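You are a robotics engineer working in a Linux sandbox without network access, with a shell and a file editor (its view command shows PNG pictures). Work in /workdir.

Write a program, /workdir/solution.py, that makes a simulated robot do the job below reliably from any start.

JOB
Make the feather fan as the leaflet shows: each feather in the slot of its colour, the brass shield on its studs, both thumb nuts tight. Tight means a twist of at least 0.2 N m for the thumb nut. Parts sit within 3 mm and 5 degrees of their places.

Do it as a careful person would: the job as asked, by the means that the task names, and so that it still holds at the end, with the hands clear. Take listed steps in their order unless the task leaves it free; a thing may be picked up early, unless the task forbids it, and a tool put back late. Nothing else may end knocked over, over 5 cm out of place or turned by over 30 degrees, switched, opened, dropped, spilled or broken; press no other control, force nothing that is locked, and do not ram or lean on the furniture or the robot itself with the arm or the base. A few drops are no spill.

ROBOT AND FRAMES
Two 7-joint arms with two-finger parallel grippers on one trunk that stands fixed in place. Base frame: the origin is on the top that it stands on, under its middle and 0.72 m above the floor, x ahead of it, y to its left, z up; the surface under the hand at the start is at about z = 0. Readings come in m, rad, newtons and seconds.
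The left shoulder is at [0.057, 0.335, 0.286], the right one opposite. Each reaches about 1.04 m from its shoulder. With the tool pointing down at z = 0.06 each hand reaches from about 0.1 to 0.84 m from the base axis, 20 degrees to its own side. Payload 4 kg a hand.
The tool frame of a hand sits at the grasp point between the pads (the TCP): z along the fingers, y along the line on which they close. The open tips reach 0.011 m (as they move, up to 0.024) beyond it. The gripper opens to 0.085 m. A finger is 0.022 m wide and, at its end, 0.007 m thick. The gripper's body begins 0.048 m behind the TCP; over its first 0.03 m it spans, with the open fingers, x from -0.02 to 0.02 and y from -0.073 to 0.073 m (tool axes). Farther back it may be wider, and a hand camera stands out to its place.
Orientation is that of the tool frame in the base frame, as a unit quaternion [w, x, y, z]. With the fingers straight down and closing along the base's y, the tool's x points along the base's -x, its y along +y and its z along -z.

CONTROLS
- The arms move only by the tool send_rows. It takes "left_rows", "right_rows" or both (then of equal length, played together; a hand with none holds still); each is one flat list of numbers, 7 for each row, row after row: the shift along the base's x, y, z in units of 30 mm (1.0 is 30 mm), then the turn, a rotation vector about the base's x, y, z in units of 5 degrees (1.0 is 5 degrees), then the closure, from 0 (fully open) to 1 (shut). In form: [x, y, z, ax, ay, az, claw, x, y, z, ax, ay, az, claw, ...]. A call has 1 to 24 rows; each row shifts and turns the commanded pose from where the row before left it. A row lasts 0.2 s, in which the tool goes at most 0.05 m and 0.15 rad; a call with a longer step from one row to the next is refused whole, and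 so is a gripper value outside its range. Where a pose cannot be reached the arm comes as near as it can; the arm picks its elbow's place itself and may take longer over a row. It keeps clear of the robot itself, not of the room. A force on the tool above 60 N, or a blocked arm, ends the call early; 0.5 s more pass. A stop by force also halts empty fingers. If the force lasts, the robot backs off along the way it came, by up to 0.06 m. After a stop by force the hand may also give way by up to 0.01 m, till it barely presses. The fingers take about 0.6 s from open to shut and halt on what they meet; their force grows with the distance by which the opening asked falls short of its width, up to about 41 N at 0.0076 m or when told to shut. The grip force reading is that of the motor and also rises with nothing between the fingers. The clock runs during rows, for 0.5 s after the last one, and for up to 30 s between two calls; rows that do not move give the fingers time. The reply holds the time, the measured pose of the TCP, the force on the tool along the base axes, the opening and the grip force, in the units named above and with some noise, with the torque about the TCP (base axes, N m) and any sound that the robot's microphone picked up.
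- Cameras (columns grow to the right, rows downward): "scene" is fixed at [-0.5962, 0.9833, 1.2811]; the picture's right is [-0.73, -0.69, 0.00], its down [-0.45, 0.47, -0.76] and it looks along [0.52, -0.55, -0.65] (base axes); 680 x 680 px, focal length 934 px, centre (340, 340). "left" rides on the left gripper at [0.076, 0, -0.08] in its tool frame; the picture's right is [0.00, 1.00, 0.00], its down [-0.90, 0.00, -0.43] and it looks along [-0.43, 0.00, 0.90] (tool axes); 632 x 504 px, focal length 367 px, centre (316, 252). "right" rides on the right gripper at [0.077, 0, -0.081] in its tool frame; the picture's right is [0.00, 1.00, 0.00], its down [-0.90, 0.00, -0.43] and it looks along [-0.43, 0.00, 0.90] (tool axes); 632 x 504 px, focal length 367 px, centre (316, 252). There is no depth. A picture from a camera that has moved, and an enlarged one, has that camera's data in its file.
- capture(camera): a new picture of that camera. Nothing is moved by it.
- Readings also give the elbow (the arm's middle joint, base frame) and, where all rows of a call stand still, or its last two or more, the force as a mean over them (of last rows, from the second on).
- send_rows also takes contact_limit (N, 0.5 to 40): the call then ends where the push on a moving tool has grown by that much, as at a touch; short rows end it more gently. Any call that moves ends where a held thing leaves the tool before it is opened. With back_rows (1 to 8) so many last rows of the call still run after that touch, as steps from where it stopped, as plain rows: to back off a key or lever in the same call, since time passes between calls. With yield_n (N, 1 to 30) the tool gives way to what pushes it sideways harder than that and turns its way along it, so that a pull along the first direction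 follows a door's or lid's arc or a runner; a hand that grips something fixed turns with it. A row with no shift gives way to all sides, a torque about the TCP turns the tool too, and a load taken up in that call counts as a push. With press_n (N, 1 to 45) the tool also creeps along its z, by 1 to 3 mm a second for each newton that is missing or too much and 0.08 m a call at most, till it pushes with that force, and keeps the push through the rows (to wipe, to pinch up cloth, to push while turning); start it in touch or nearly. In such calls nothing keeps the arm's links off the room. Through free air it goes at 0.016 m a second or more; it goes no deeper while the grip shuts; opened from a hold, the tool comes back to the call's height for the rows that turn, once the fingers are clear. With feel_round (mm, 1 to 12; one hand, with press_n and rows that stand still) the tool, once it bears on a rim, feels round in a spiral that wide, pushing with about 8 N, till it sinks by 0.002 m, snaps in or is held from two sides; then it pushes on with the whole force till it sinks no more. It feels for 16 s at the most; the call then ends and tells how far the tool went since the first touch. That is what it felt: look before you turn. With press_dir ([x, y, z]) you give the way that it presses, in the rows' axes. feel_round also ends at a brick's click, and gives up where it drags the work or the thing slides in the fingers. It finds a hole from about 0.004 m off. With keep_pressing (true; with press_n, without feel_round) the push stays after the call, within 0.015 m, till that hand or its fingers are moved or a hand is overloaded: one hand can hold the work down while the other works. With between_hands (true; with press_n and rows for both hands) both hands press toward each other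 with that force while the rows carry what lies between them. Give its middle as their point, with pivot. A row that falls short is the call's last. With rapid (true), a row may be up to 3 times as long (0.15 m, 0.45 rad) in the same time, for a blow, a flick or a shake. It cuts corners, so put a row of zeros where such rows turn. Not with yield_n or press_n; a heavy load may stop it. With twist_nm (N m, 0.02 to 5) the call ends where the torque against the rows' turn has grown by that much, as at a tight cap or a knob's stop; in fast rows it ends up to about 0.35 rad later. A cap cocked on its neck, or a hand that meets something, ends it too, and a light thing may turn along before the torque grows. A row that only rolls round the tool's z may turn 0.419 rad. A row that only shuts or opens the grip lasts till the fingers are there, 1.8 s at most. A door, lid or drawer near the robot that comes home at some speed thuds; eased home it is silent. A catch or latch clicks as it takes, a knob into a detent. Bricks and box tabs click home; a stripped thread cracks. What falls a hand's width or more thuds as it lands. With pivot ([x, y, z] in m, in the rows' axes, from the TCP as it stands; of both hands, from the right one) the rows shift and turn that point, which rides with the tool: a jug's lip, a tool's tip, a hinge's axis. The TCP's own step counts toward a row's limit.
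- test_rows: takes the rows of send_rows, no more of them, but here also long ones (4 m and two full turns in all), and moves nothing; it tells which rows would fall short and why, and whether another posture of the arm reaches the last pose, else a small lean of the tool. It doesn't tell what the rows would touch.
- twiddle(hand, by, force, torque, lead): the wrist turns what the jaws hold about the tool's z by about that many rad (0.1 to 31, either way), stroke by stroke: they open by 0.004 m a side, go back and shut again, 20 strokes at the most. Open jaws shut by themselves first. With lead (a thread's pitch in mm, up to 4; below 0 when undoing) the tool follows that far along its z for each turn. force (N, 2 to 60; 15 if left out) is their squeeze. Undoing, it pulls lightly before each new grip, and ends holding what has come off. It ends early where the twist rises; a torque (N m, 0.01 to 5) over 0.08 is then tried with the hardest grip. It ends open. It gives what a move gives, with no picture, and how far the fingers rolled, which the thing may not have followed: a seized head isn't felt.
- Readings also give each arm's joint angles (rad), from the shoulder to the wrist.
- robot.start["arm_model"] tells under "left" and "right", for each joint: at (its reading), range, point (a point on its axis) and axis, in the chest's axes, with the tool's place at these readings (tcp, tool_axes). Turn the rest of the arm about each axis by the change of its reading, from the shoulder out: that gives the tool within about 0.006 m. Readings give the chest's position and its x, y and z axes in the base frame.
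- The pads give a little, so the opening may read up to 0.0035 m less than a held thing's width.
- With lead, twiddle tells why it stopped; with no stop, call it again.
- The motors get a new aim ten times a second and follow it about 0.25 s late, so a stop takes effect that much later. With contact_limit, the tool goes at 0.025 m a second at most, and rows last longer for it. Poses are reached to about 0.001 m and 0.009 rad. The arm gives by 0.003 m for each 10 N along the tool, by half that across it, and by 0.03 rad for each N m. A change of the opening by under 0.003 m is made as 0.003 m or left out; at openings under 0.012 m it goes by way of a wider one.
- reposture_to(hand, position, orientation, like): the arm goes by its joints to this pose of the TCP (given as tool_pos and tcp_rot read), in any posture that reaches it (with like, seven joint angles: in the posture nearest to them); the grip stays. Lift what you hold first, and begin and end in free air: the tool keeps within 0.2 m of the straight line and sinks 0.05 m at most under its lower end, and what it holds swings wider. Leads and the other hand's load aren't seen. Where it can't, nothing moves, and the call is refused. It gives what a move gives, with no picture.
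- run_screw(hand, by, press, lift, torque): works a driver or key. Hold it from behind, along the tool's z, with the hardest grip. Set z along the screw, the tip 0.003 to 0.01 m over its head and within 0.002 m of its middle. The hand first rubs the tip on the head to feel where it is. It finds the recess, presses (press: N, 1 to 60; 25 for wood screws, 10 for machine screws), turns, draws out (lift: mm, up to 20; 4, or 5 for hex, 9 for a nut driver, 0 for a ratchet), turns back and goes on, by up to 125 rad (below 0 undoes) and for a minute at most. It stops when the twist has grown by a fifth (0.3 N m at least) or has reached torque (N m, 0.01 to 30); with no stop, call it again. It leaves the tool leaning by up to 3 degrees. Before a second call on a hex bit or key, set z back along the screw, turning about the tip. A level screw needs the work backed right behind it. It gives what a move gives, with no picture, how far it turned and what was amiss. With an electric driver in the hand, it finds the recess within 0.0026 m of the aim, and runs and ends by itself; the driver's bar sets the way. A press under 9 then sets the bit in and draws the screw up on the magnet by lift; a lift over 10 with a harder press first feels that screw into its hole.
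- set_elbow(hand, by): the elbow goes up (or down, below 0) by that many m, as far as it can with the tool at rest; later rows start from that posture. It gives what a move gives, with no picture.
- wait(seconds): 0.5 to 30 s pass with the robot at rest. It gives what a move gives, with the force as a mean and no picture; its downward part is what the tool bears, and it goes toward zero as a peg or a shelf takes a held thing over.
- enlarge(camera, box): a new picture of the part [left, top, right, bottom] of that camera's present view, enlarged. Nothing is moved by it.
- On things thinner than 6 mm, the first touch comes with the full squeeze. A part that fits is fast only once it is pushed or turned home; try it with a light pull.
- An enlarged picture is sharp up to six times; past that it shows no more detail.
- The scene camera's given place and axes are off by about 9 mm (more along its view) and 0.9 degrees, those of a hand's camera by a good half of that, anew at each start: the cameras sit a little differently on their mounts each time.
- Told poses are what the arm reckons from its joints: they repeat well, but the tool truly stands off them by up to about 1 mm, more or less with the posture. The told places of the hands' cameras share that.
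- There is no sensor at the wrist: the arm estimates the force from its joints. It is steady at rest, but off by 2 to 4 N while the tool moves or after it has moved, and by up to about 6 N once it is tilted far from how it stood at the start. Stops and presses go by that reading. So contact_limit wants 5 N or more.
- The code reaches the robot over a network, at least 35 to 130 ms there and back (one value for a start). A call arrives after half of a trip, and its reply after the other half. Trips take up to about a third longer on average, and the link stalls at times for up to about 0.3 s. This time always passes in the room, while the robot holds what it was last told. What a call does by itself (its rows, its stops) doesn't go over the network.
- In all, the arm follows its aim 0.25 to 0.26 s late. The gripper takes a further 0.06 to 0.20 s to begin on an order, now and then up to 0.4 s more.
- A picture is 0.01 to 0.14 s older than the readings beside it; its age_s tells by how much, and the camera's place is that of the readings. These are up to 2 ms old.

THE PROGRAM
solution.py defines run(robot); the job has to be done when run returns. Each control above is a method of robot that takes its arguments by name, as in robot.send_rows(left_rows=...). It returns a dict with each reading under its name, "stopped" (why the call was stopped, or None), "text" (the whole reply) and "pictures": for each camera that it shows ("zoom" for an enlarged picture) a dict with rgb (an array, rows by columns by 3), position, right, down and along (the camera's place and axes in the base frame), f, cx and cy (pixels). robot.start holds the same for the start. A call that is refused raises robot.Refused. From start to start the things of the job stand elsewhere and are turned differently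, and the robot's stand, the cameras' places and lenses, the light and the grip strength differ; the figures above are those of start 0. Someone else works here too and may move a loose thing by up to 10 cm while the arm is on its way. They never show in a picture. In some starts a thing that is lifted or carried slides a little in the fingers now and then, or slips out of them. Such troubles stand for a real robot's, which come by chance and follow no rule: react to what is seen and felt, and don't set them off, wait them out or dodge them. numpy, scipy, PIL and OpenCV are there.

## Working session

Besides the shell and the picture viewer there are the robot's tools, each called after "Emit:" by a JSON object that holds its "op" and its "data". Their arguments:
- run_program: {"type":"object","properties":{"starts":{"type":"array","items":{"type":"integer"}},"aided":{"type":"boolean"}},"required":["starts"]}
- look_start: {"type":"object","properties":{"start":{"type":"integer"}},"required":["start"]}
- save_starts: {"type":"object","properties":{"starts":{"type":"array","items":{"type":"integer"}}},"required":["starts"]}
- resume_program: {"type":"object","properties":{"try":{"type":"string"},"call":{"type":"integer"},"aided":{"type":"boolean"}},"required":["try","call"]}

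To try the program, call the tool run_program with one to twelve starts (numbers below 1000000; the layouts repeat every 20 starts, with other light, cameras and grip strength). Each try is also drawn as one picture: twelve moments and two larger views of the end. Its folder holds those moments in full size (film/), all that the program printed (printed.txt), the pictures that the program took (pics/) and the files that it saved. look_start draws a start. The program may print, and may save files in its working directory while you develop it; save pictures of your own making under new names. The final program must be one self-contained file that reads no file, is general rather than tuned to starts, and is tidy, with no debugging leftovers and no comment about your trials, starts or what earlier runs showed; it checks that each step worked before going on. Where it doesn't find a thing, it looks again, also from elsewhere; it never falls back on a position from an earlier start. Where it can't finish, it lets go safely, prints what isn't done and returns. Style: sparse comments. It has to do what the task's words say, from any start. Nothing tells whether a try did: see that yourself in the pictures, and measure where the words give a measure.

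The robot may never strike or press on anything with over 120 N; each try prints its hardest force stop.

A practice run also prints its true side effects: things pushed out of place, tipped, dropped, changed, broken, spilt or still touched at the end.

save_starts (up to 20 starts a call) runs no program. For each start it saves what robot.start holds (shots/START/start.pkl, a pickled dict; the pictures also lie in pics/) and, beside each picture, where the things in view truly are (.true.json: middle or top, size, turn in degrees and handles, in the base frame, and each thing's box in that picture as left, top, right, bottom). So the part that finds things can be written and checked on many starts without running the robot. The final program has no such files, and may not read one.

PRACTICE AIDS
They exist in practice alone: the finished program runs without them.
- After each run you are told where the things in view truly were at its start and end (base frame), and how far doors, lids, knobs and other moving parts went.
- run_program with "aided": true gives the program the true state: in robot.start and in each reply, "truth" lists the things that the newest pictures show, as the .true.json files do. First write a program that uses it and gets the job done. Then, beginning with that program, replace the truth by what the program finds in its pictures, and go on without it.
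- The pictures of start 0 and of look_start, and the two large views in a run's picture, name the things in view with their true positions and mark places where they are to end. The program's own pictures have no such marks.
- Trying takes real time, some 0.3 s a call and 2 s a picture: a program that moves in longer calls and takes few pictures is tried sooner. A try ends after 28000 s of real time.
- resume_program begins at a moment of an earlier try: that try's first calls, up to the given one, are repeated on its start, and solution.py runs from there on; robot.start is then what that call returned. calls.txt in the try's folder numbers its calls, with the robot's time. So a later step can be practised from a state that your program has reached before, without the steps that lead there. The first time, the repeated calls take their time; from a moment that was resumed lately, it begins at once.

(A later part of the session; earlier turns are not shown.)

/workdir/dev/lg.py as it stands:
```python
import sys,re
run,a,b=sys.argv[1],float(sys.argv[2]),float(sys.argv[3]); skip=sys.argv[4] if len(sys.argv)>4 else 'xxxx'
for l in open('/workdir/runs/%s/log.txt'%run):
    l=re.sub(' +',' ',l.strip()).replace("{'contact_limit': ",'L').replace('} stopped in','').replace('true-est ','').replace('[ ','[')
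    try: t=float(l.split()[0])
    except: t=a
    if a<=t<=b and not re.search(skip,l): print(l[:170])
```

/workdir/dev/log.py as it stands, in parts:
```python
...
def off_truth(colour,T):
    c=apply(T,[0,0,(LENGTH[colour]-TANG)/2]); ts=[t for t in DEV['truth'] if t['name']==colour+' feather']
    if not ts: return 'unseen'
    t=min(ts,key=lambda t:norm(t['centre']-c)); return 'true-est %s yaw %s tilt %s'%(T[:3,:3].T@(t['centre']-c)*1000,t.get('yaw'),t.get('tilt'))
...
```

Emit:
{"op": "run_program", "data": {"starts": [43,44,45,46,47,48,49,50,51,52,53,54], "aided": true}}

```text
start 43: the program ran to its end; ended at 1782 s after 956 calls; force stops 0; side effects: none; picture: runs/023_start43/film.png
truly, at the start (base frame, m): marble fan foot middle [0.31, 0.085, 0.045], turned -90.0 degrees; red feather middle [0.3, 0.389, 0.098], turned -90.0 degrees; green feather middle [0.38, 0.419, 0.098], turned -90.0 degrees; brown feather middle [0.3, 0.265, 0.098], turned -90.0 degrees; brown feather middle [0.38, 0.295, 0.098], turned -90.0 degrees; green feather middle [0.38, 0.357, 0.098], turned -90.0 degrees; red feather middle [0.3, 0.327, 0.098], turned -90.0 degrees; yellow feather middle [0.38, -0.265, 0.076], turned -90.0 degrees; blue feather middle [0.3, -0.235, 0.076], turned -90.0 degrees; white feather middle [0.38, -0.327, 0.076], turned -90.0 degrees; blue feather middle [0.3, -0.359, 0.076], turned -90.0 degrees; yellow feather middle [0.3, -0.297, 0.076], turned -90.0 degrees; brass shield middle [0.215, -0.29, 0.044], turned -90.0 degrees; thumb nut middle [0.215, 0.27, 0.016], turned -90.0 degrees; thumb nut middle [0.215, 0.34, 0.016], turned -90.0 degrees; feather fan leaflet middle [0.602, -0.313, 0.133], turned -91.0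 degrees
truly, at the end (base frame, m): marble fan foot middle [0.31, 0.085, 0.045], turned -90.0 degrees; red feather middle [0.358, -0.009, 0.111], turned -90.0 degrees; green feather middle [0.359, 0.146, 0.132], turned -90.0 degrees; brown feather middle [0.36, 0.109, 0.144], turned 90.0 degrees; brown feather middle [0.355, 0.061, 0.144], turned -90.0 degrees; green feather middle [0.358, 0.024, 0.132], turned 90.0 degrees; red feather middle [0.362, 0.179, 0.111], turned -90.0 degrees; yellow feather middle [0.329, 0.15, 0.104], turned -90.0 degrees; blue feather middle [0.33, 0.121, 0.119], turned 90.0 degrees; white feather middle [0.328, 0.088, 0.124], turned -90.0 degrees; blue feather middle [0.328, 0.049, 0.119], turned -90.0 degrees; yellow feather middle [0.33, 0.02, 0.104], turned -90.0 degrees; brass shield middle [0.215, -0.29, 0.044], turned -90.0 degrees; thumb nut middle [0.215, 0.27, 0.016], turned -90.0 degrees; thumb nut middle [0.215, 0.34, 0.016], turned -90.0 degrees; feather fan leaflet middle [0.602, -0.313, 0.133], turned -91.0 degrees
ok True

start 44: the program ran to its end; ended at 617 s after 198 calls; force stops 0; side effects: none; picture: runs/023_start44/film.png
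truly, at the start (base frame, m): marble fan foot middle [0.31, 0.085, 0.045], turned -90.0 degrees; red feather middle [0.3, 0.389, 0.098], turned -90.0 degrees; green feather middle [0.38, 0.419, 0.098], turned -90.0 degrees; brown feather middle [0.3, 0.265, 0.098], turned -90.0 degrees; brown feather middle [0.38, 0.295, 0.098], turned -90.0 degrees; green feather middle [0.38, 0.357, 0.098], turned -90.0 degrees; red feather middle [0.3, 0.327, 0.098], turned -90.0 degrees; yellow feather middle [0.38, -0.265, 0.076], turned -90.0 degrees; blue feather middle [0.3, -0.235, 0.076], turned -90.0 degrees; white feather middle [0.38, -0.327, 0.076], turned -90.0 degrees; blue feather middle [0.3, -0.359, 0.076], turned -90.0 degrees; yellow feather middle [0.3, -0.297, 0.076], turned -90.0 degrees; brass shield middle [0.215, -0.29, 0.044], turned -90.0 degrees; thumb nut middle [0.215, 0.27, 0.016], turned -90.0 degrees; thumb nut middle [0.215, 0.34, 0.016], turned -90.0 degrees; feather fan leaflet middle [0.595, -0.3, 0.133], turned -90.0 degrees
truly, at the end (base frame, m): marble fan foot middle [0.31, 0.085, 0.045], turned -90.0 degrees; red feather middle [0.332, 0.27, 0.025], turned -10.0 degrees; green feather middle [0.38, 0.419, 0.098], turned -90.0 degrees; brown feather middle [0.3, 0.265, 0.098], turned -90.0 degrees; brown feather middle [0.38, 0.295, 0.098], turned -90.0 degrees; green feather middle [0.38, 0.357, 0.098], turned -90.0 degrees; red feather middle [0.3, 0.327, 0.098], turned -90.0 degrees; yellow feather middle [0.38, -0.265, 0.076], turned -90.0 degrees; blue feather middle [0.3, -0.235, 0.076], turned -90.0 degrees; white feather middle [0.38, -0.327, 0.076], turned -90.0 degrees; blue feather middle [0.3, -0.359, 0.076], turned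 -90.0 degrees; yellow feather middle [0.3, -0.297, 0.076], turned -90.0 degrees; brass shield middle [0.215, -0.29, 0.044], turned -90.0 degrees; thumb nut middle [0.215, 0.27, 0.016], turned -90.0 degrees; thumb nut middle [0.215, 0.34, 0.016], turned -90.0 degrees; blue duster middle [0.587, 0.42, 0.018], its own corners [[0.578, 0.432, 0.001], [0.553, 0.339, 0.001], [0.671, 0.401, 0.001], [0.606, 0.533, 0.001]], 28% lying open
ok False

start 45: the program ran to its end; ended at 687 s after 388 calls; force stops 0; side effects: none; picture: runs/023_start45/film.png
truly, at the start (base frame, m): marble fan foot middle [0.31, 0.085, 0.045], turned -90.0 degrees; red feather middle [0.3, 0.389, 0.098], turned -90.0 degrees; green feather middle [0.38, 0.419, 0.098], turned -90.0 degrees; brown feather middle [0.3, 0.265, 0.098], turned -90.0 degrees; brown feather middle [0.38, 0.295, 0.098], turned -90.0 degrees; green feather middle [0.38, 0.357, 0.098], turned -90.0 degrees; red feather middle [0.3, 0.327, 0.098], turned -90.0 degrees; yellow feather middle [0.38, -0.265, 0.076], turned -90.0 degrees; blue feather middle [0.3, -0.235, 0.076], turned -90.0 degrees; white feather middle [0.38, -0.327, 0.076], turned -90.0 degrees; blue feather middle [0.3, -0.359, 0.076], turned -90.0 degrees; yellow feather middle [0.3, -0.297, 0.076], turned -90.0 degrees; brass shield middle [0.215, -0.29, 0.044], turned -90.0 degrees; thumb nut middle [0.215, 0.27, 0.016], turned -90.0 degrees; thumb nut middle [0.215, 0.34, 0.016], turned -90.0 degrees; feather fan leaflet middle [0.595, -0.3, 0.133], turned -90.0 degrees
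truly, at the end (base frame, m): marble fan foot middle [0.31, 0.085, 0.045], turned -90.0 degrees; red feather middle [0.358, -0.009, 0.111], turned -90.0 degrees; green feather middle [0.359, 0.146, 0.132], turned -90.0 degrees; brown feather middle [0.363, 0.109, 0.144], turned -90.0 degrees; brown feather middle [0.356, 0.061, 0.144], turned -90.0 degrees; green feather middle [0.361, 0.024, 0.132], turned -90.0 degrees; red feather middle [0.359, 0.179, 0.111], turned -90.0 degrees; yellow feather middle [0.329, 0.15, 0.104], turned -90.0 degrees; blue feather middle [0.331, 0.121, 0.119], turned -90.0 degrees; white feather middle [0.332, 0.084, 0.124], turned -90.0 degrees; blue feather middle [0.327, 0.049, 0.119], turned -90.0 degrees; yellow feather middle [0.329, 0.02, 0.104], turned -90.0 degrees; brass shield middle [0.215, -0.29, 0.044], turned -90.0 degrees; thumb nut middle [0.215, 0.27, 0.016], turned -90.0 degrees; thumb nut middle [0.215, 0.34, 0.016], turned -90.0 degrees; blue duster middle [0.587, 0.42, 0.018], its own corners [[0.578, 0.432, 0.001], [0.553, 0.339, 0.001], [0.671, 0.402, 0.001], [0.605, 0.533, 0.001]], 28% lying open
ok True

start 46: the program ran to its end; ended at 1778 s after 741 calls; force stops 0; side effects: none; picture: runs/023_start46/film.png
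truly, at the start (base frame, m): marble fan foot middle [0.31, 0.085, 0.045], turned -90.0 degrees; red feather middle [0.3, 0.389, 0.098], turned -90.0 degrees; green feather middle [0.38, 0.419, 0.098], turned -90.0 degrees; brown feather middle [0.3, 0.265, 0.098], turned -90.0 degrees; brown feather middle [0.38, 0.295, 0.098], turned -90.0 degrees; green feather middle [0.38, 0.357, 0.098], turned -90.0 degrees; red feather middle [0.3, 0.327, 0.098], turned -90.0 degrees; yellow feather middle [0.38, -0.265, 0.076], turned -90.0 degrees; blue feather middle [0.3, -0.235, 0.076], turned -90.0 degrees; white feather middle [0.38, -0.327, 0.076], turned -90.0 degrees; blue feather middle [0.3, -0.359, 0.076], turned -90.0 degrees; yellow feather middle [0.3, -0.297, 0.076], turned -90.0 degrees; brass shield middle [0.215, -0.29, 0.044], turned -90.0 degrees; thumb nut middle [0.215, 0.27, 0.016], turned -90.0 degrees; thumb nut middle [0.215, 0.34, 0.016], turned -90.0 degrees; feather fan leaflet middle [0.595, -0.3, 0.133], turned -90.0 degrees
truly, at the end (base frame, m): marble fan foot middle [0.31, 0.085, 0.045], turned -90.0 degrees; red feather middle [0.359, -0.009, 0.111], turned -90.0 degrees; green feather middle [0.356, 0.024, 0.132], turned 90.0 degrees; brown feather middle [0.363, 0.109, 0.144], turned -90.0 degrees; brown feather middle [0.358, 0.061, 0.144], turned -90.0 degrees; green feather middle [0.264, -0.115, 0.024], turned 178.0 degrees; red feather middle [0.3, 0.327, 0.098], turned -90.0 degrees; yellow feather middle [0.38, -0.265, 0.076], turned -90.0 degrees; blue feather middle [0.3, -0.235, 0.076], turned -90.0 degrees; white feather middle [0.38, -0.327, 0.076], turned -90.0 degrees; blue feather middle [0.3, -0.359, 0.076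], turned -90.0 degrees; yellow feather middle [0.3, -0.297, 0.076], turned -90.0 degrees; brass shield middle [0.215, -0.29, 0.044], turned -90.0 degrees; thumb nut middle [0.215, 0.27, 0.016], turned -90.0 degrees; thumb nut middle [0.215, 0.34, 0.016], turned -90.0 degrees; blue duster middle [0.587, 0.42, 0.018], its own corners [[0.578, 0.432, 0.001], [0.553, 0.339, 0.001], [0.671, 0.401, 0.001], [0.606, 0.533, 0.001]], 28% lying open
ok False

start 47: the program ran to its end; ended at 3408 s after 1399 calls; force stops 0; side effects: none; picture: runs/023_start47/film.png
truly, at the start (base frame, m): marble fan foot middle [0.31, 0.085, 0.045], turned -90.0 degrees; red feather middle [0.3, 0.389, 0.098], turned -90.0 degrees; green feather middle [0.38, 0.419, 0.098], turned -90.0 degrees; brown feather middle [0.3, 0.265, 0.098], turned -90.0 degrees; brown feather middle [0.38, 0.295, 0.098], turned -90.0 degrees; green feather middle [0.38, 0.357, 0.098], turned -90.0 degrees; red feather middle [0.3, 0.327, 0.098], turned -90.0 degrees; yellow feather middle [0.38, -0.265, 0.076], turned -90.0 degrees; blue feather middle [0.3, -0.235, 0.076], turned -90.0 degrees; white feather middle [0.38, -0.327, 0.076], turned -90.0 degrees; blue feather middle [0.3, -0.359, 0.076], turned -90.0 degrees; yellow feather middle [0.3, -0.297, 0.076], turned -90.0 degrees; brass shield middle [0.215, -0.29, 0.044], turned -90.0 degrees; thumb nut middle [0.215, 0.27, 0.016], turned -90.0 degrees; thumb nut middle [0.215, 0.34, 0.016], turned -90.0 degrees; feather fan leaflet middle [0.595, -0.3, 0.133], turned -90.0 degrees
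truly, at the end (base frame, m): marble fan foot middle [0.31, 0.085, 0.045], turned -90.0 degrees; red feather middle [0.358, -0.009, 0.111], turned -90.0 degrees; green feather middle [0.355, 0.146, 0.132], turned -90.0 degrees; brown feather middle [0.363, 0.109, 0.144], turned 90.0 degrees; brown feather middle [0.355, 0.061, 0.144], turned -90.0 degrees; green feather middle [0.36, 0.024, 0.132], turned -90.0 degrees; red feather middle [0.362, 0.179, 0.111], turned 90.0 degrees; yellow feather middle [0.332, 0.02, 0.104], turned -90.0 degrees; blue feather middle [0.329, 0.05, 0.119], turned -93.0 degrees; white feather middle [0.472, 0.326, 0.013], turned 103.0 degrees; blue feather middle [0.331, 0.121, 0.119], turned -90.0 degrees; yellow feather middle [0.329, 0.15, 0.104], turned -90.0 degrees; brass shield middle [0.215, -0.29, 0.044], turned -90.0 degrees; thumb nut middle [0.215, 0.27, 0.016], turned -90.0 degrees; thumb nut middle [0.215, 0.34, 0.016], turned -90.0 degrees; blue duster middle [0.587, 0.42, 0.017], its own corners [[0.578, 0.432, 0.001], [0.553, 0.339, 0.001], [0.671, 0.402, 0.001], [0.605, 0.533, 0.001]], 28% lying open
ok False

start 48: the program ran to its end; ended at 990 s after 417 calls; force stops 0; side effects: none; picture: runs/023_start48/film.png
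truly, at the start (base frame, m): marble fan foot middle [0.31, 0.085, 0.045], turned -90.0 degrees; red feather middle [0.3, 0.389, 0.098], turned -90.0 degrees; green feather middle [0.38, 0.419, 0.098], turned -90.0 degrees; brown feather middle [0.3, 0.265, 0.098], turned -90.0 degrees; brown feather middle [0.38, 0.295, 0.098], turned -90.0 degrees; green feather middle [0.38, 0.357, 0.098], turned -90.0 degrees; red feather middle [0.3, 0.327, 0.098], turned -90.0 degrees; yellow feather middle [0.38, -0.265, 0.076], turned -90.0 degrees; blue feather middle [0.3, -0.235, 0.076], turned -90.0 degrees; white feather middle [0.38, -0.327, 0.076], turned -90.0 degrees; blue feather middle [0.3, -0.359, 0.076], turned -90.0 degrees; yellow feather middle [0.3, -0.297, 0.076], turned -90.0 degrees; brass shield middle [0.215, -0.29, 0.044], turned -90.0 degrees; thumb nut middle [0.215, 0.27, 0.016], turned -90.0 degrees; thumb nut middle [0.215, 0.34, 0.016], turned -90.0 degrees; feather fan leaflet middle [0.595, -0.3, 0.133], turned -90.0 degrees
truly, at the end (base frame, m): marble fan foot middle [0.31, 0.085, 0.045], turned -90.0 degrees; red feather middle [0.359, -0.009, 0.111], turned -90.0 degrees; green feather middle [0.358, 0.146, 0.132], turned -90.0 degrees; brown feather middle [0.36, 0.109, 0.144], turned -90.0 degrees; brown feather middle [0.36, 0.061, 0.144], turned -90.0 degrees; green feather middle [0.357, 0.024, 0.132], turned -90.0 degrees; red feather middle [0.362, 0.179, 0.111], turned -90.0 degrees; yellow feather middle [0.329, 0.15, 0.104], turned -90.0 degrees; blue feather middle [0.358, 0.417, 0.021], turned -13.0 degrees; white feather middle [0.38, -0.327, 0.076], turned -90.0 degrees; blue feather middle [0.3, -0.359, 0.076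], turned -90.0 degrees; yellow feather middle [0.3, -0.297, 0.076], turned -90.0 degrees; brass shield middle [0.215, -0.29, 0.044], turned -90.0 degrees; thumb nut middle [0.215, 0.27, 0.016], turned -90.0 degrees; thumb nut middle [0.215, 0.34, 0.016], turned -90.0 degrees; blue duster middle [0.587, 0.42, 0.018], its own corners [[0.578, 0.432, 0.001], [0.553, 0.339, 0.001], [0.671, 0.401, 0.001], [0.606, 0.533, 0.001]], 28% lying open
ok False

start 49: the program ran to its end; ended at 1868 s after 848 calls; force stops 0; side effects: none; picture: runs/023_start49/film.png
truly, at the start (base frame, m): marble fan foot middle [0.31, 0.085, 0.045], turned -90.0 degrees; red feather middle [0.3, 0.389, 0.098], turned -90.0 degrees; green feather middle [0.38, 0.419, 0.098], turned -90.0 degrees; brown feather middle [0.3, 0.265, 0.098], turned -90.0 degrees; brown feather middle [0.38, 0.295, 0.098], turned -90.0 degrees; green feather middle [0.38, 0.357, 0.098], turned -90.0 degrees; red feather middle [0.3, 0.327, 0.098], turned -90.0 degrees; yellow feather middle [0.38, -0.265, 0.076], turned -90.0 degrees; blue feather middle [0.3, -0.235, 0.076], turned -90.0 degrees; white feather middle [0.38, -0.327, 0.076], turned -90.0 degrees; blue feather middle [0.3, -0.359, 0.076], turned -90.0 degrees; yellow feather middle [0.3, -0.297, 0.076], turned -90.0 degrees; brass shield middle [0.215, -0.29, 0.044], turned -90.0 degrees; thumb nut middle [0.215, 0.27, 0.016], turned -90.0 degrees; thumb nut middle [0.215, 0.34, 0.016], turned -90.0 degrees; feather fan leaflet middle [0.595, -0.3, 0.133], turned -90.0 degrees
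truly, at the end (base frame, m): marble fan foot middle [0.314, 0.085, 0.045], turned -88.0 degrees; red feather middle [0.369, -0.007, 0.111], turned -88.0 degrees; green feather middle [0.362, 0.148, 0.132], turned -88.0 degrees; brown feather middle [0.362, 0.111, 0.144], turned -88.0 degrees; brown feather middle [0.362, 0.062, 0.144], turned -88.0 degrees; green feather middle [0.361, 0.025, 0.132], turned -88.0 degrees; red feather middle [0.365, 0.193, 0.112], turned 92.0 degrees; yellow feather middle [0.332, 0.151, 0.104], turned 92.0 degrees; blue feather middle [0.331, 0.121, 0.119], turned -88.0 degrees; white feather middle [0.335, 0.086, 0.124], turned -88.0 degrees; blue feather middle [0.333, 0.05, 0.119], turned 92.0 degrees; yellow feather middle [0.336, 0.02, 0.104], turned -88.0 degrees; brass shield middle [0.215, -0.29, 0.044], turned -90.0 degrees; thumb nut middle [0.215, 0.27, 0.016], turned -90.0 degrees; thumb nut middle [0.215, 0.34, 0.016], turned -90.0 degrees; blue duster middle [0.587, 0.42, 0.018], its own corners [[0.578, 0.432, 0.001], [0.553, 0.339, 0.001], [0.671, 0.401, 0.001], [0.606, 0.533, 0.001]], 28% lying open
ok True

start 50: the program ran to its end; ended at 7482 s after 2836 calls; force stops 0; side effects: none; picture: runs/023_start50/film.png
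truly, at the start (base frame, m): marble fan foot middle [0.31, 0.085, 0.045], turned -90.0 degrees; red feather middle [0.3, 0.389, 0.098], turned -90.0 degrees; green feather middle [0.38, 0.419, 0.098], turned -90.0 degrees; brown feather middle [0.3, 0.265, 0.098], turned -90.0 degrees; brown feather middle [0.38, 0.295, 0.098], turned -90.0 degrees; green feather middle [0.38, 0.357, 0.098], turned -90.0 degrees; red feather middle [0.3, 0.327, 0.098], turned -90.0 degrees; yellow feather middle [0.38, -0.265, 0.076], turned -90.0 degrees; blue feather middle [0.3, -0.235, 0.076], turned -90.0 degrees; white feather middle [0.38, -0.327, 0.076], turned -90.0 degrees; blue feather middle [0.3, -0.359, 0.076], turned -90.0 degrees; yellow feather middle [0.3, -0.297, 0.076], turned -90.0 degrees; brass shield middle [0.215, -0.29, 0.044], turned -90.0 degrees; thumb nut middle [0.215, 0.27, 0.016], turned -90.0 degrees; thumb nut middle [0.215, 0.34, 0.016], turned -90.0 degrees; feather fan leaflet middle [0.595, -0.3, 0.133], turned -90.0 degrees
truly, at the end (base frame, m): marble fan foot middle [0.357, 0.043, 0.045], turned -107.0 degrees; red feather middle [0.38, -0.062, 0.111], turned -107.0 degrees; green feather middle [0.389, -0.157, 0.014], turned 90.0 degrees; brown feather middle [0.393, 0.007, 0.144], turned -107.0 degrees; green feather middle [0.382, -0.029, 0.132], turned -107.0 degrees; red feather middle [0.3, 0.327, 0.098], turned -90.0 degrees; yellow feather middle [0.38, -0.265, 0.076], turned -90.0 degrees; blue feather middle [0.3, -0.235, 0.076], turned -90.0 degrees; white feather middle [0.38, -0.327, 0.076], turned -90.0 degrees; blue feather middle [0.3, -0.359, 0.076], turned -90.0 degrees; yellow feather middle [0.3, -0.297, 0.076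], turned -90.0 degrees; brass shield middle [0.215, -0.29, 0.044], turned -90.0 degrees; thumb nut middle [0.215, 0.27, 0.016], turned -90.0 degrees; thumb nut middle [0.215, 0.34, 0.016], turned -90.0 degrees; blue duster middle [0.587, 0.42, 0.018], its own corners [[0.578, 0.432, 0.001], [0.553, 0.339, 0.001], [0.671, 0.402, 0.001], [0.605, 0.533, 0.001]], 28% lying open; feather fan leaflet middle [0.601, -0.3, 0.133], turned -91.0 degrees
ok False

start 51: the program ran to its end; ended at 448 s after 209 calls; force stops 0; side effects: none; picture: runs/023_start51/film.png
truly, at the start (base frame, m): marble fan foot middle [0.31, 0.085, 0.045], turned -90.0 degrees; red feather middle [0.3, 0.389, 0.098], turned -90.0 degrees; green feather middle [0.38, 0.419, 0.098], turned -90.0 degrees; brown feather middle [0.3, 0.265, 0.098], turned -90.0 degrees; brown feather middle [0.38, 0.295, 0.098], turned -90.0 degrees; green feather middle [0.38, 0.357, 0.098], turned -90.0 degrees; red feather middle [0.3, 0.327, 0.098], turned -90.0 degrees; yellow feather middle [0.38, -0.265, 0.076], turned -90.0 degrees; blue feather middle [0.3, -0.235, 0.076], turned -90.0 degrees; white feather middle [0.38, -0.327, 0.076], turned -90.0 degrees; blue feather middle [0.3, -0.359, 0.076], turned -90.0 degrees; yellow feather middle [0.3, -0.297, 0.076], turned -90.0 degrees; brass shield middle [0.215, -0.29, 0.044], turned -90.0 degrees; thumb nut middle [0.215, 0.27, 0.016], turned -90.0 degrees; thumb nut middle [0.215, 0.34, 0.016], turned -90.0 degrees; feather fan leaflet middle [0.595, -0.3, 0.133], turned -90.0 degrees
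truly, at the end (base frame, m): marble fan foot middle [0.31, 0.085, 0.045], turned -90.0 degrees; red feather middle [0.3, 0.389, 0.098], turned -90.0 degrees; green feather middle [0.38, 0.419, 0.098], turned -90.0 degrees; brown feather middle [0.3, 0.265, 0.098], turned -90.0 degrees; brown feather middle [0.38, 0.295, 0.098], turned -90.0 degrees; green feather middle [0.38, 0.357, 0.098], turned -90.0 degrees; red feather middle [0.3, 0.327, 0.098], turned -90.0 degrees; yellow feather middle [0.38, -0.265, 0.076], turned -90.0 degrees; blue feather middle [0.3, -0.235, 0.076], turned -90.0 degrees; white feather middle [0.38, -0.327, 0.076], turned -90.0 degrees; blue feather middle [0.3, -0.359, 0.076], turned -90.0 degrees; yellow feather middle [0.3, -0.297, 0.076], turned -90.0 degrees; brass shield middle [0.285, 0.086, 0.058], turned -90.0 degrees; thumb nut middle [0.267, 0.051, 0.041], turned -73.0 degrees; thumb nut middle [0.26, 0.224, 0.016], turned -81.0 degrees; feather fan leaflet middle [0.595, -0.3, 0.133], turned -90.0 degrees
ok False

start 52: the program ran to its end; ended at 245 s after 119 calls; force stops 0; side effects: none; picture: runs/023_start52/film.png
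truly, at the start (base frame, m): marble fan foot middle [0.31, 0.085, 0.045], turned -90.0 degrees; red feather middle [0.3, 0.389, 0.098], turned -90.0 degrees; green feather middle [0.38, 0.419, 0.098], turned -90.0 degrees; brown feather middle [0.3, 0.265, 0.098], turned -90.0 degrees; brown feather middle [0.38, 0.295, 0.098], turned -90.0 degrees; green feather middle [0.38, 0.357, 0.098], turned -90.0 degrees; red feather middle [0.3, 0.327, 0.098], turned -90.0 degrees; yellow feather middle [0.38, -0.265, 0.076], turned -90.0 degrees; blue feather middle [0.3, -0.235, 0.076], turned -90.0 degrees; white feather middle [0.38, -0.327, 0.076], turned -90.0 degrees; blue feather middle [0.3, -0.359, 0.076], turned -90.0 degrees; yellow feather middle [0.3, -0.297, 0.076], turned -90.0 degrees; brass shield middle [0.215, -0.29, 0.044], turned -90.0 degrees; thumb nut middle [0.215, 0.27, 0.016], turned -90.0 degrees; thumb nut middle [0.215, 0.34, 0.016], turned -90.0 degrees; feather board middle [0.33, 0.0, 0.016], turned -90.0 degrees
truly, at the end (base frame, m): marble fan foot middle [0.31, 0.085, 0.045], turned -90.0 degrees; red feather middle [0.3, 0.389, 0.098], turned -90.0 degrees; green feather middle [0.38, 0.419, 0.098], turned -90.0 degrees; brown feather middle [0.3, 0.265, 0.098], turned -90.0 degrees; brown feather middle [0.38, 0.295, 0.098], turned -90.0 degrees; green feather middle [0.38, 0.357, 0.098], turned -90.0 degrees; red feather middle [0.3, 0.327, 0.098], turned -90.0 degrees; yellow feather middle [0.38, -0.265, 0.076], turned -90.0 degrees; blue feather middle [0.3, -0.235, 0.076], turned -90.0 degrees; white feather middle [0.38, -0.327, 0.076], turned -90.0 degrees; blue feather middle [0.3, -0.359, 0.076], turned -90.0 degrees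; yellow feather middle [0.3, -0.297, 0.076], turned -90.0 degrees; brass shield middle [0.268, -0.002, 0.069], turned -103.0 degrees; thumb nut middle [0.215, 0.27, 0.016], turned -90.0 degrees; thumb nut middle [0.215, 0.34, 0.016], turned -90.0 degrees; blue duster middle [0.587, 0.42, 0.018], its own corners [[0.578, 0.432, 0.001], [0.553, 0.339, 0.001], [0.671, 0.401, 0.001], [0.606, 0.533, 0.001]], 28% lying open
ok False

start 53: the program ran to its end; ended at 350 s after 126 calls; force stops 0; side effects: none; picture: runs/023_start53/film.png
truly, at the start (base frame, m): marble fan foot middle [0.31, 0.085, 0.045], turned -90.0 degrees; red feather middle [0.3, 0.389, 0.098], turned -90.0 degrees; green feather middle [0.38, 0.419, 0.098], turned -90.0 degrees; brown feather middle [0.3, 0.265, 0.098], turned -90.0 degrees; brown feather middle [0.38, 0.295, 0.098], turned -90.0 degrees; green feather middle [0.38, 0.357, 0.098], turned -90.0 degrees; red feather middle [0.3, 0.327, 0.098], turned -90.0 degrees; yellow feather middle [0.38, -0.265, 0.076], turned -90.0 degrees; blue feather middle [0.3, -0.235, 0.076], turned -90.0 degrees; white feather middle [0.38, -0.327, 0.076], turned -90.0 degrees; blue feather middle [0.3, -0.359, 0.076], turned -90.0 degrees; yellow feather middle [0.3, -0.297, 0.076], turned -90.0 degrees; brass shield middle [0.215, -0.29, 0.044], turned -90.0 degrees; thumb nut middle [0.215, 0.27, 0.016], turned -90.0 degrees; thumb nut middle [0.215, 0.34, 0.016], turned -90.0 degrees; feather fan leaflet middle [0.595, -0.3, 0.133], turned -90.0 degrees
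truly, at the end (base frame, m): marble fan foot middle [0.31, 0.085, 0.045], turned -90.0 degrees; red feather middle [0.3, 0.389, 0.098], turned -90.0 degrees; green feather middle [0.38, 0.419, 0.098], turned -90.0 degrees; brown feather middle [0.3, 0.265, 0.098], turned -90.0 degrees; brown feather middle [0.38, 0.295, 0.098], turned -90.0 degrees; green feather middle [0.38, 0.357, 0.098], turned -90.0 degrees; red feather middle [0.3, 0.327, 0.098], turned -90.0 degrees; yellow feather middle [0.38, -0.265, 0.076], turned -90.0 degrees; blue feather middle [0.3, -0.235, 0.076], turned -90.0 degrees; white feather middle [0.38, -0.327, 0.076], turned -90.0 degrees; blue feather middle [0.3, -0.359, 0.076], turned -90.0 degrees; yellow feather middle [0.3, -0.297, 0.076], turned -90.0 degrees; brass shield middle [0.214, 0.023, 0.045], turned -90.0 degrees; thumb nut middle [0.215, 0.27, 0.016], turned -90.0 degrees; thumb nut middle [0.215, 0.34, 0.016], turned -90.0 degrees; blue duster middle [0.587, 0.42, 0.018], its own corners [[0.578, 0.432, 0.001], [0.553, 0.339, 0.001], [0.671, 0.401, 0.001], [0.606, 0.533, 0.001]], 28% lying open
ok False

start 54: the program ran to its end; ended at 538 s after 211 calls; force stops 0; side effects: none; picture: runs/023_start54/film.png
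truly, at the start (base frame, m): marble fan foot middle [0.31, 0.085, 0.045], turned -90.0 degrees; red feather middle [0.3, 0.389, 0.098], turned -90.0 degrees; green feather middle [0.38, 0.419, 0.098], turned -90.0 degrees; brown feather middle [0.3, 0.265, 0.098], turned -90.0 degrees; brown feather middle [0.38, 0.295, 0.098], turned -90.0 degrees; green feather middle [0.38, 0.357, 0.098], turned -90.0 degrees; red feather middle [0.3, 0.327, 0.098], turned -90.0 degrees; yellow feather middle [0.38, -0.265, 0.076], turned -90.0 degrees; blue feather middle [0.3, -0.235, 0.076], turned -90.0 degrees; white feather middle [0.38, -0.327, 0.076], turned -90.0 degrees; blue feather middle [0.3, -0.359, 0.076], turned -90.0 degrees; yellow feather middle [0.3, -0.297, 0.076], turned -90.0 degrees; brass shield middle [0.215, -0.29, 0.044], turned -90.0 degrees; thumb nut middle [0.215, 0.27, 0.016], turned -90.0 degrees; thumb nut middle [0.215, 0.34, 0.016], turned -90.0 degrees; feather fan leaflet middle [0.595, -0.3, 0.133], turned -90.0 degrees
truly, at the end (base frame, m): marble fan foot middle [0.31, 0.085, 0.045], turned -90.0 degrees; red feather middle [0.3, 0.389, 0.098], turned -90.0 degrees; green feather middle [0.38, 0.419, 0.098], turned -90.0 degrees; brown feather middle [0.3, 0.265, 0.098], turned -90.0 degrees; brown feather middle [0.38, 0.295, 0.098], turned -90.0 degrees; green feather middle [0.38, 0.357, 0.098], turned -90.0 degrees; red feather middle [0.3, 0.327, 0.098], turned -90.0 degrees; yellow feather middle [0.38, -0.265, 0.076], turned -90.0 degrees; blue feather middle [0.3, -0.235, 0.076], turned -90.0 degrees; white feather middle [0.38, -0.327, 0.076], turned -90.0 degrees; blue feather middle [0.3, -0.359, 0.076], turned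 -90.0 degrees; yellow feather middle [0.3, -0.297, 0.076], turned -90.0 degrees; brass shield middle [0.144, -0.04, 0.007], turned -104.0 degrees; thumb nut middle [0.215, 0.27, 0.016], turned -90.0 degrees; thumb nut middle [0.215, 0.34, 0.016], turned -90.0 degrees; blue duster middle [0.587, 0.42, 0.018], its own corners [[0.578, 0.432, 0.001], [0.553, 0.339, 0.001], [0.671, 0.401, 0.001], [0.606, 0.533, 0.001]], 28% lying open
ok False
```

```bash
cd /workdir/dev
for s in 43 44 45 46 47 48 49 50; do echo "== $s"; grep -E "FORCED|ODD|MISHAP|pick_up|adopt|shelve|follow_board" ../runs/023_start$s/log.txt | grep -v "part slipped" | sed -E "s/ +/ /g; s/call [0-9]+ real [0-9]+//; s/\[0\.0[0-9]*, 0\.0[0-9]*\]$//; s/@@ FORCED DROP at \[ ?([-0-9.]+ [-0-9.]+ [-0-9.]+).*/DROP \1/; s/ feather'//g; s/[][()',]//g; s/MISHAP //" | cut -c1-90 | awk '{t=$1; $1=""; if ($0!=p) printf "%d%s;", t, $0; p=$0}' | cut -c1-1500; echo; done
```

```text
== 43
179 DROP 408. 354.8 116.4;196 ODD green 0.415 0.265 0.014 180.0 92 feather board 0.33 0.0 0.016 -90.0 0;261 # pick_up;273 align 32 pick_up<recover 0.49 0.6 0.4 1.4 0. 0.2 -0.2;389 DROP 370.7 200.7 121.3;408 ODD red 0.368 0.281 0.046 -99.0 82 feather board 0.33 0.0 0.016 -90.0 0;463 # pick_up;469 align 66 pick_up<recover 0.28 -0. -0.8 0.5 -0.5 0.1 -0.5;521 insert the red feather does not go in;523 # shelve;560 insert the red feather does not go in;599 ODD red 0.222 -0.124 0.013 -84.0 93 feather board 0.33 0.0 0.016 -90.0 0;623 # pick_up;650 align 119 pick_up<recover 0.61 1.4 -0.4 0.6 0.2 0. 0.1;706 DROP 367.1 203. 128.3;724 ODD brown 0.292 0.15 0.035 155.0 92 feather board 0.33 0.0 0.016 -90.0 0;781 # pick_up;797 align 139 pick_up<recover 0.42 0.8 0.5 0.6 -0.1 0.3 -0.4;954 DROP 426.4 -107.4 224.9;970 ODD yellow 0.442 -0.178 0.023 -77.0 80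 feather board 0.33 0.0 0.016 -90.0 0;998 go the right arm finds no way to 0.2 -0.3 0.2;998 go the right arm finds no way to 0.1 -0.3 0.2;1021 go the right arm finds no way to 0.2 -0.3 0.2;1033 go the right arm finds no way to 0.1 -0.2 0.2;1057 go the right arm finds no way to 0.2 -0.3 0.2;1069 go the right arm finds no way to 0.1 -0.2 0.2;1108 # pick_up;1122 align 189 pick_up<recover 0.34 0.2 0. 0.4 1.1 0.4 1.4;1197 ODD yellow 0.378 0.355 0.042 8.0 72 feather board 0.33 0.0 0.016 -90.0 0;1244 # pick_up;1250 align 214 pick_up<recover 0.53 -0.3 -0.3 1. -0. 0. -0.5;1368 DROP 388.7 -72.3 171.;1387 ODD blue 0.429 -0.135 0.014 -148.0 93 feather boa

== 44
137 DROP 344.4 338.9 214.4;151 ODD red 0.332 0.27 0.025 -10.0 81 feather board 0.33 0.0 0.016 -90.0 0;194 # pick_up;194 pick_up the red feather lies out of reach;208 ODD red 0.332 0.27 0.025 -10.0 81 feather board 0.33 0.0 0.016 -90.0 0;263 # pick_up;263 pick_up the red feather lies out of reach;278 ODD red 0.332 0.27 0.025 -10.0 81 feather board 0.33 0.0 0.016 -90.0 0;333 # pick_up;333 pick_up the red feather lies out of reach;347 ODD red 0.332 0.27 0.025 -10.0 81 feather board 0.33 0.0 0.016 -90.0 0;402 # pick_up;402 pick_up the red feather lies out of reach;417 ODD red 0.332 0.27 0.025 -10.0 81 feather board 0.33 0.0 0.016 -90.0 0;471 # pick_up;471 pick_up the red feather lies out of reach;486 ODD red 0.332 0.27 0.025 -10.0 81 feather board 0.33 0.0 0.016 -90.0 0;540 # pick_up;540 pick_up the red feather lies out of reach;555 ODD red 0.332 0.27 0.025 -10.0 81 feather board 0.33 0.0 0.016 -90.0 0;609 # pick_up;609 pick_up the red feather lies out of reach;

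== 45

== 46
181 DROP 420.3 323.6 124.7;217 ODD green 0.355 -0.119 0.024 180.0 82 feather board 0.33 0.0 0.016 -90.0 0;549 recover a green feather is not to be found;560 ODD green 0.355 -0.119 0.024 180.0 82 feather board 0.33 0.0 0.016 -90.0 0;701 # pick_up;721 align 77 pick_up<recover 0.28 0.8 -1.5 -1.1 0.3 0. 0.;782 insert the green feather does not go in;784 # shelve;823 insert the green feather does not go in;861 ODD green 0.222 -0.107 0.013 -99.0 93 feather board 0.33 0.0 0.016 -90.0 0;885 # pick_up;905 align 133 pick_up<recover 0.50 1.3 -1.6 -0.5 0.5 0.4 -0.4;1039 DROP 380.8 237.7 114.9;1084 ODD green 0.348 -0.118 0.024 -180.0 82 feather board 0.33 0.0 0.016 -90.0 0;1341 recover a green feather is not to be found;1350 ODD green 0.348 -0.118 0.024 -180.0 82 feather board 0.33 0.0 0.016 -90.0 0;1569 recover a green feather is not to be found;1579 ODD green 0.348 -0.118 0.024 -180.0 82 feather board 0.33 0.0 0.016 -90.0 0;1607 # pick_up;1625 align 199 pick_up<recover 0.30 1.6 -1.7 -1.3 1.3 0.5 0.4;1684 insert the green feather does not go in;1686 # shelve;1725 insert the green feather does not go in;1769 ODD green 0.264 -0.115 0.024 178.0 82 feather board 0.33 0.0 0.016 -90.0 0;

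== 47
237 DROP 388.6 114.3 157.9;255 ODD brown 0.426 0.195 0.014 35.0 92 feather board 0.33 0.0 0.016 -90.0 0;301 # pick_up;305 align 46 pick_up<recover 0.42 1.1 0.2 0.3 0. 0.7 -0.1;314 # shelve;379 # pick_up;410 align 55 pick_up<recover 0.58 0.9 -1.1 -0.8 0. 0.1 -0.2;510 DROP 372.2 190.6 124.8;558 ODD green 0.334 -0.116 0.024 -179.0 82 feather board 0.33 0.0 0.016 -90.0 0;624 # pick_up;646 align 80 pick_up<recover 0.27 1.4 -1.3 -0.8 0.8 0. 0.;708 insert the green feather does not go in;710 # shelve;802 insert the green feather does not go in;857 ODD green 0.221 -0.11 0.013 -101.0 93 feather board 0.33 0.0 0.016 -90.0 0;881 # pick_up;897 align 146 pick_up<recover 0.44 1.1 0.1 0.3 0. 0.3 0.3;907 # shelve;960 # pick_up;984 align 154 pick_up<recover 0.62 0.8 -1.3 -0.5 -0.1 0.3 -0.3;1072 DROP 371.5 211.7 114.2;1093 ODD red 0.343 0.274 0.023 -8.0 99 feather board 0.33 0.0 0.016 -90.0 0;1150 # pick_up;1156 align 178 pick_up<recover 0.33 -0.1 -0.3 0.1 0.5 0.2 1.1;1577 DROP 303. -54.4 211.6;1604 ODD white 0.365 -0.139 0.014 -149.0 93 feather board 0.33 0.0 0.016 -90.0 0;1635 # pick_up;1650 align 260 pick_up<recover 0.56 -0.5 -0.3 1. -0. 0. -0.;1737 DROP 297.4 57. 228.5;1761 ODD white 0.227 0.072 0.031 -86.0 110 feather board 0.33 0.0 0.016 -90.0 0;1798 # pick_up;1833 align 280 pick_up<recover 0.48 -1.1 1. -1.9 0.2 0.3 0.2;1876 ODD white 0.472 0.326 0.013 103.0 97 feather board 0.33 0.0 0.016 -90.0 0;2161 recover a white feather is not to be found;2181 ODD white 0.472 0.326 0.013 103.0 97 f

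== 48
477 DROP 345.9 337.6 120.4;493 ODD blue 0.358 0.417 0.021 -13.0 83 feather board 0.33 0.0 0.016 -90.0 0;536 # pick_up;536 pick_up the blue feather lies out of reach;560 # follow_board;607 search follow_board<follow_foot shade 0.33 0 2 0;607 ODD blue 0.358 0.417 0.021 -13.0 83 feather board 0.33 0.0 0.016 -90.0 0;646 # pick_up;646 pick_up the blue feather lies out of reach;666 ODD blue 0.358 0.417 0.021 -13.0 83 feather board 0.33 0.0 0.016 -90.0 0;713 # pick_up;713 pick_up the blue feather lies out of reach;733 ODD blue 0.358 0.417 0.021 -13.0 83 feather board 0.33 0.0 0.016 -90.0 0;779 # pick_up;779 pick_up the blue feather lies out of reach;799 ODD blue 0.358 0.417 0.021 -13.0 83 feather board 0.33 0.0 0.016 -90.0 0;846 # pick_up;846 pick_up the blue feather lies out of reach;866 ODD blue 0.358 0.417 0.021 -13.0 83 feather board 0.33 0.0 0.016 -90.0 0;912 # pick_up;912 pick_up the blue feather lies out of reach;932 ODD blue 0.358 0.417 0.021 -13.0 83 feather board 0.33 0.0 0.016 -90.0 0;980 # pick_up;980 pick_up the blue feather lies out of reach;

== 49
288 DROP 372.6 211.9 113.3;307 ODD red 0.336 0.248 0.028 -16.0 102 feather board 0.33 0.0 0.016 -90.0 0;365 # pick_up;378 align 60 pick_up<recover 0.60 1.2 0.1 1.4 -0.2 -0.5 0.9;515 DROP 306.6 148.7 147.7;528 ODD red 0.365 0.191 0.112 90.0 49 yellow 0.277 0.21 0.031 17.0 108 feather board 0.;569 # pick_up;576 align 89 pick_up<recover 0.54 -0.1 0.2 -1. 0. 0.1 0.3;834 DROP 347.8 -235.9 146.6;860 ODD red 0.365 0.192 0.112 90.0 50 white 0.36 -0.165 0.023 -91.0 80 feather board 0.;970 # pick_up;977 go the left arm finds no way to 0.4 -0.2 0.1;988 ODD red 0.365 0.192 0.112 90.0 50 white 0.36 -0.165 0.023 -91.0 80 feather board 0.;1169 # pick_up;1182 align 173 pick_up<recover 0.41 -1. 0.6 -0.1 -0.1 0.3 -1.9;1191 # shelve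;1245 # pick_up;1264 align 182 pick_up<recover 0.55 0.5 0.7 -3.1 0.1 0.6 0.3;1273 # shelve;1328 # pick_up;1350 align 191 pick_up<recover 0.71 -0.3 0.3 0.2 -0. -0.4 -0.;1444 DROP 300.3 26.8 166.1;1471 ODD red 0.365 0.192 0.112 90.0 50 blue 0.309 -0.046 0.031 30.0 109 feather board 0.;1526 # pick_up;1531 align 212 pick_up<recover 0.55 -0.4 -0.1 -1. 0. 0.2 -0.4;1631 DROP 351.7 330.3 134.9;1643 # follow_board;1688 search follow_board<follow_foot shade 0.40 0 0 0;1688 ODD marble fan foot 0.314 0.085 0.045 -88.0 0 red 0.365 0.193 0.112 92.0 49 white 0;1727 # pick_up;1733 align 236 pick_up<recover 0.59 -0.4 0.2 -0.7 0.2 -0. 0.5;

== 50
259 DROP 391.4 256.3 114.5;303 # follow_board;347 search follow_board<follow_foot shade 0.23 -1 3 0;347 ODD marble fan foot 0.327 0.077 0.045 -97.0 0 green 0.321 -0.132 0.014 96.0 92 feat;394 # pick_up;420 align 54 pick_up<recover 0.58 1.3 0.2 -0.1 0.1 0.3 -0.1;491 DROP 385.1 261.9 112.7;543 # follow_board;586 search follow_board<follow_foot shade 0.21 -2 2 0;586 ODD marble fan foot 0.357 0.043 0.045 -107.0 0 green 0.342 -0.121 0.024 0.0 82 feat;775 # pick_up;775 pick_up the green feather lies out of reach;785 ODD marble fan foot 0.357 0.043 0.045 -107.0 0 green 0.342 -0.121 0.024 0.0 82 feat;1074 recover a green feather is not to be found;1085 ODD marble fan foot 0.357 0.043 0.045 -107.0 0 green 0.342 -0.121 0.024 0.0 82 feat;1243 # pick_up;1252 align 125 pick_up<recover 0.42 0.2 -2.1 0.7 0.1 -0.1 -2.7;1261 # shelve;1306 # pick_up;1319 align 134 pick_up<recover 0.44 1.4 1.3 0.1 0.1 0.8 0.1;1327 # shelve;1379 # pick_up;1386 align 143 pick_up<recover 0.36 1.5 0.3 0.5 0.1 0.4 -0.2;1395 # shelve;1440 # pick_up;1452 align 152 pick_up<recover 0.45 1.4 1.3 0.7 0. 0.4 0.2;1459 seize_feather the left hand missed its grip;1479 ODD marble fan foot 0.357 0.043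 0.045 -107.0 0 green 0.39 -0.156 0.014 92.0 92 feat;1508 # pick_up;1515 align 161 pick_up<recover 0.37 1.7 0.2 0.8 0.1 0.4 -0.1;1524 # shelve;1569 # pick_up;1581 align 170 pick_up<recover 0.43 1.5 1.1 0.6 0.1 0.7 -0.1;1590 # shelve;1640 # pick_up;1647 align 179 pick_up<recover 0.38 1.8 0.7 0.7 0.1 0.6 -0.;1656 # shelve;1702 # pick
```

```bash
cd /workdir/dev && python lg.py 023_start50 245 300 'search' | cut -c1-140; echo; python lg.py 023_start49 365 410 'search' | cut -c1-140; for s in 51 52 53 54; do echo "== $s"; grep -E "FORCED|ODD|MISHAP|fetched|seek" ../runs/023_start$s/log.txt | grep -v "part slipped" | sed -E "s/ +/ /g; s/\[0\.0[0-9]*, 0\.0[0-9]*\]$//; s/@@ FORCED DROP at \[ ?([-0-9.]+ [-0-9.]+ [-0-9.]+).*/DROP \1/; s/[][()',]//g; s/MISHAP //; s/thumb nut 0.215 0.(27|34) 0.016 -90.0 0//g; s/feather board 0.33 0.0 0.016 -90.0 0//" | cut -c1-120 | awk '{t=$1; $1=""; if ($0!=p && t>110) printf "%d%s;", t, $0; p=$0}' | cut -c1-900; echo; done
```

```text
251.3 align 44 sight_collar<transfer 0.30 [1. -0.8 0. 0. 0. 0. ]
251.3 share 0.77 green
254.8 seized left (-105, 42) 0.0115 39.6
257.9 route left 1 0.27 m 0.4 rad x 0.37-0.40 z<0.15 q6 1.5 1.3
259.4 @@ FORCED DROP at [391.4 256.3 114.5 -17.3 -1.8 -1. ]
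262.7 MISHAP go the part slipped in the left hand [0.0021, 0.0851]
262.7 the part slipped in the left hand
262.7 # let_go call 128 real 366
262.7 # set_down call 128 real 366
262.7 route left 3 0.59 m 2.5 rad x 0.24-0.39 z<0.27 q6 1.4 0.8
287.5 # follow_foot call 134 real 412

365.1 align 58 examine<recover 0.50 [4.8 -0.1 2.4 -1. -1.2 2.9]
365.1 align 59 examine<recover 0.50 [0.3 -0. 0.2 -0. -0.1 -0.2]
365.1 examined [317. 183.9 44.4 -65.7 85.1 51.3] [1.9 -0.4 1.8] yaw -16.0 tilt 102
365.1 # pick_up call 175 real 496
378.4 align 60 pick_up<recover 0.60 [1.2 0.1 1.4 -0.2 -0.5 0.9]
384.8 seized left (165, 45) 0.0115 31.8
387.1 route left None
387.1 route left 3 0.51 m 3.2 rad x 0.30-0.50 z<0.19 q6 -1.1 1.5
396.8 REFUSED reposture_to it found no way there; nothing moved [-0.08, 0.28, -0.29, 2.25, 0.77, 0.43, 1.17] [-0.65, 0.1, -0.14, 2.5, 2.26, 
400.1 REFUSED reposture_to it found no way there; nothing moved [-0.08, 0.28, -0.29, 2.25, 0.77, 0.43, 1.17] [-0.39, 0.19, -0.24, 2.38, 1.52
408.7 align 61 sight_tang<insert 0.54 [-0.1 -0.7 -0.1 -0.8 -0. -0.7]
408.7 align 62 sight_tang<insert 0.55 [0. -0.1 -0.1 -0.2 -0.1 -0.1]
== 51
134 fetched shield left -30 8 0.0179;136 DROP 229.3 -131.5 110.1;160 ODD brass shield 0.233 -0.129 0.036 -97.0 0;169 search find_shield<seek brass 0.99 230 -128 10 0.72 221 -128 7;169 align 19 seek<fetch 0.56 -0.6 0.2 0. -0.4 1.2 0.2;203 fetched shield left -15 8 0.0172;205 DROP 258.7 -40.3 97.2;229 ODD brass shield 0.26 -0.045 0.057 -95.0 16;237 search find_shield<seek brass 0.87 257 -36 27 0.67 257 -29 21;237 align 23 seek<fetch 0.54 -0.1 0.4 4.5 2.1 1.6 0.4;268 fetched shield left -15 8 0.0172;322 fetched thumb nut right 60 8 0.0252;323 DROP 261.7 226.4 112.5;337 ODD brass shield 0.285 0.086 0.058 -90.0 0 thumb nut 0.26 0.224 0.016 -81.0 0;354 fetched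 thumb nut right 30 8 0.0256;356 DROP 270. 53.2 98.5;369 ODD brass shield 0.285 0.086 0.058 -90.0 0 thumb nut 0.267 0.051 0.041 -73.0 0 thumb nut 0.26 0.224 0.016 -81.0 0;398 search find_nuts<seek brass 0.93 262 223 22 0.56 254 214 39 0.5

== 52
136 fetched shield left -30 8 0.0181;138 DROP 238.3 -29.3 106.9;162 ODD brass shield 0.244 -0.035 0.059 -93.0 17;170 search find_shield<seek brass 0.90 240 -25 29 0.68 242 -26 8;170 align 19 seek<fetch 0.56 -0.6 -0.3 3.7 2.8 0.4 1.3;198 fetched shield left 30 8 0.0181;199 DROP 263.9 8.7 122.6;219 ODD brass shield 0.268 -0.002 0.069 -103.0 18;227 search find_shield<seek brass 0.75 265 8 18 0.74 266 12 40;227 align 23 seek<fetch 0.31 0.2 1.9 1.7 -0. 0.2 -0.4;227 fetch the shield lies out of reach;229 ODD brass shield 0.268 -0.002 0.069 -103.0 18;229 fetch the shield lies out of reach;231 ODD brass shield 0.268 -0.002 0.069 -103.0 18;231 fetch the shield lies out of reach;233 ODD brass shield 0.268 -0.002 0.069 -103.0 18;233 fetch the shield lies out of reach;234 ODD brass shield 0.268 -0.002 0.069 -103.0 18;234 fetch the shield lies out of reach;236 ODD brass shield 0.268 -0.002 0.069 -103

== 53
135 fetched shield left -30 8 0.018;139 DROP 252.1 19.4 101.7;163 ODD brass shield 0.214 0.023 0.045 -90.0 28;185 search find_shield<seek brass 0.58 223 23 19 0.58 233 25 24;240 search find_shield<seek brass 0.56 216 26 18 0.56 222 36 5;271 search find_shield<seek brass 0.69 221 17 10 0.61 231 13 8;271 fetch a shield is not to be found;289 ODD brass shield 0.214 0.023 0.045 -90.0 28;315 search find_shield<seek brass 0.77 223 18 13 0.55 223 -4 12;315 align 20 seek<fetch 0.33 -0.1 1.9 1.3 0.4 -0.2 1.;315 fetch the shield lies out of reach;334 ODD brass shield 0.214 0.023 0.045 -90.0 28;334 fetch the shield lies out of reach;335 ODD brass shield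 0.214 0.023 0.045 -90.0 28;335 fetch the shield lies out of reach;337 ODD brass shield 0.214 0.023 0.045 -90.0 28;337 fetch the shield lies out of reach;339 ODD brass shield 0.214 0.023 0.045 -90.0 28;339 fetch the shield lies out of reach;341 ODD b

== 54
135 fetched shield left -30 8 0.0179;137 DROP 236.1 -53.8 107.;161 ODD brass shield 0.144 -0.04 0.007 -104.0 142;169 search find_shield<seek brass 0.73 163 -43 15 0.67 151 -41 7;169 align 19 seek<fetch 0.29 1.8 0.4 -2. 0.4 -0.1 -0.4;182 search find_shield<seek brass 0.96 162 -43 19 0.78 153 -42 29;182 align 20 seek<fetch 0.35 0.1 0.9 -1.3 -0.2 -0.1 0.7;201 fetch the shield is not where it was;216 ODD brass shield 0.144 -0.04 0.007 -104.0 142;223 search find_shield<seek brass 0.75 252 262 6 0.72 252 272 13;223 align 23 seek<fetch 0.16 -0.7 0.2 -2.1 -0.8 0. 0.;223 align 24 seek<fetch 0.12 -0.5 -1.3 0.1 0.4 -0.3 0.1;237 search find_shield<seek brass 0.94 161 -43 19 0.78 154 -42 30;237 align 25 seek<fetch 0.30 -1.6 0.9 -0.5 -0.4 0. 1.3;237 align 26 seek<fetch 0.33 -0.6 0.7 -0.5 0.3 0.1 1.1;258 fetch the shield is not where it was;277 ODD brass shield 0.144 -0.04 0.007 -104.0 142;285 search f
```

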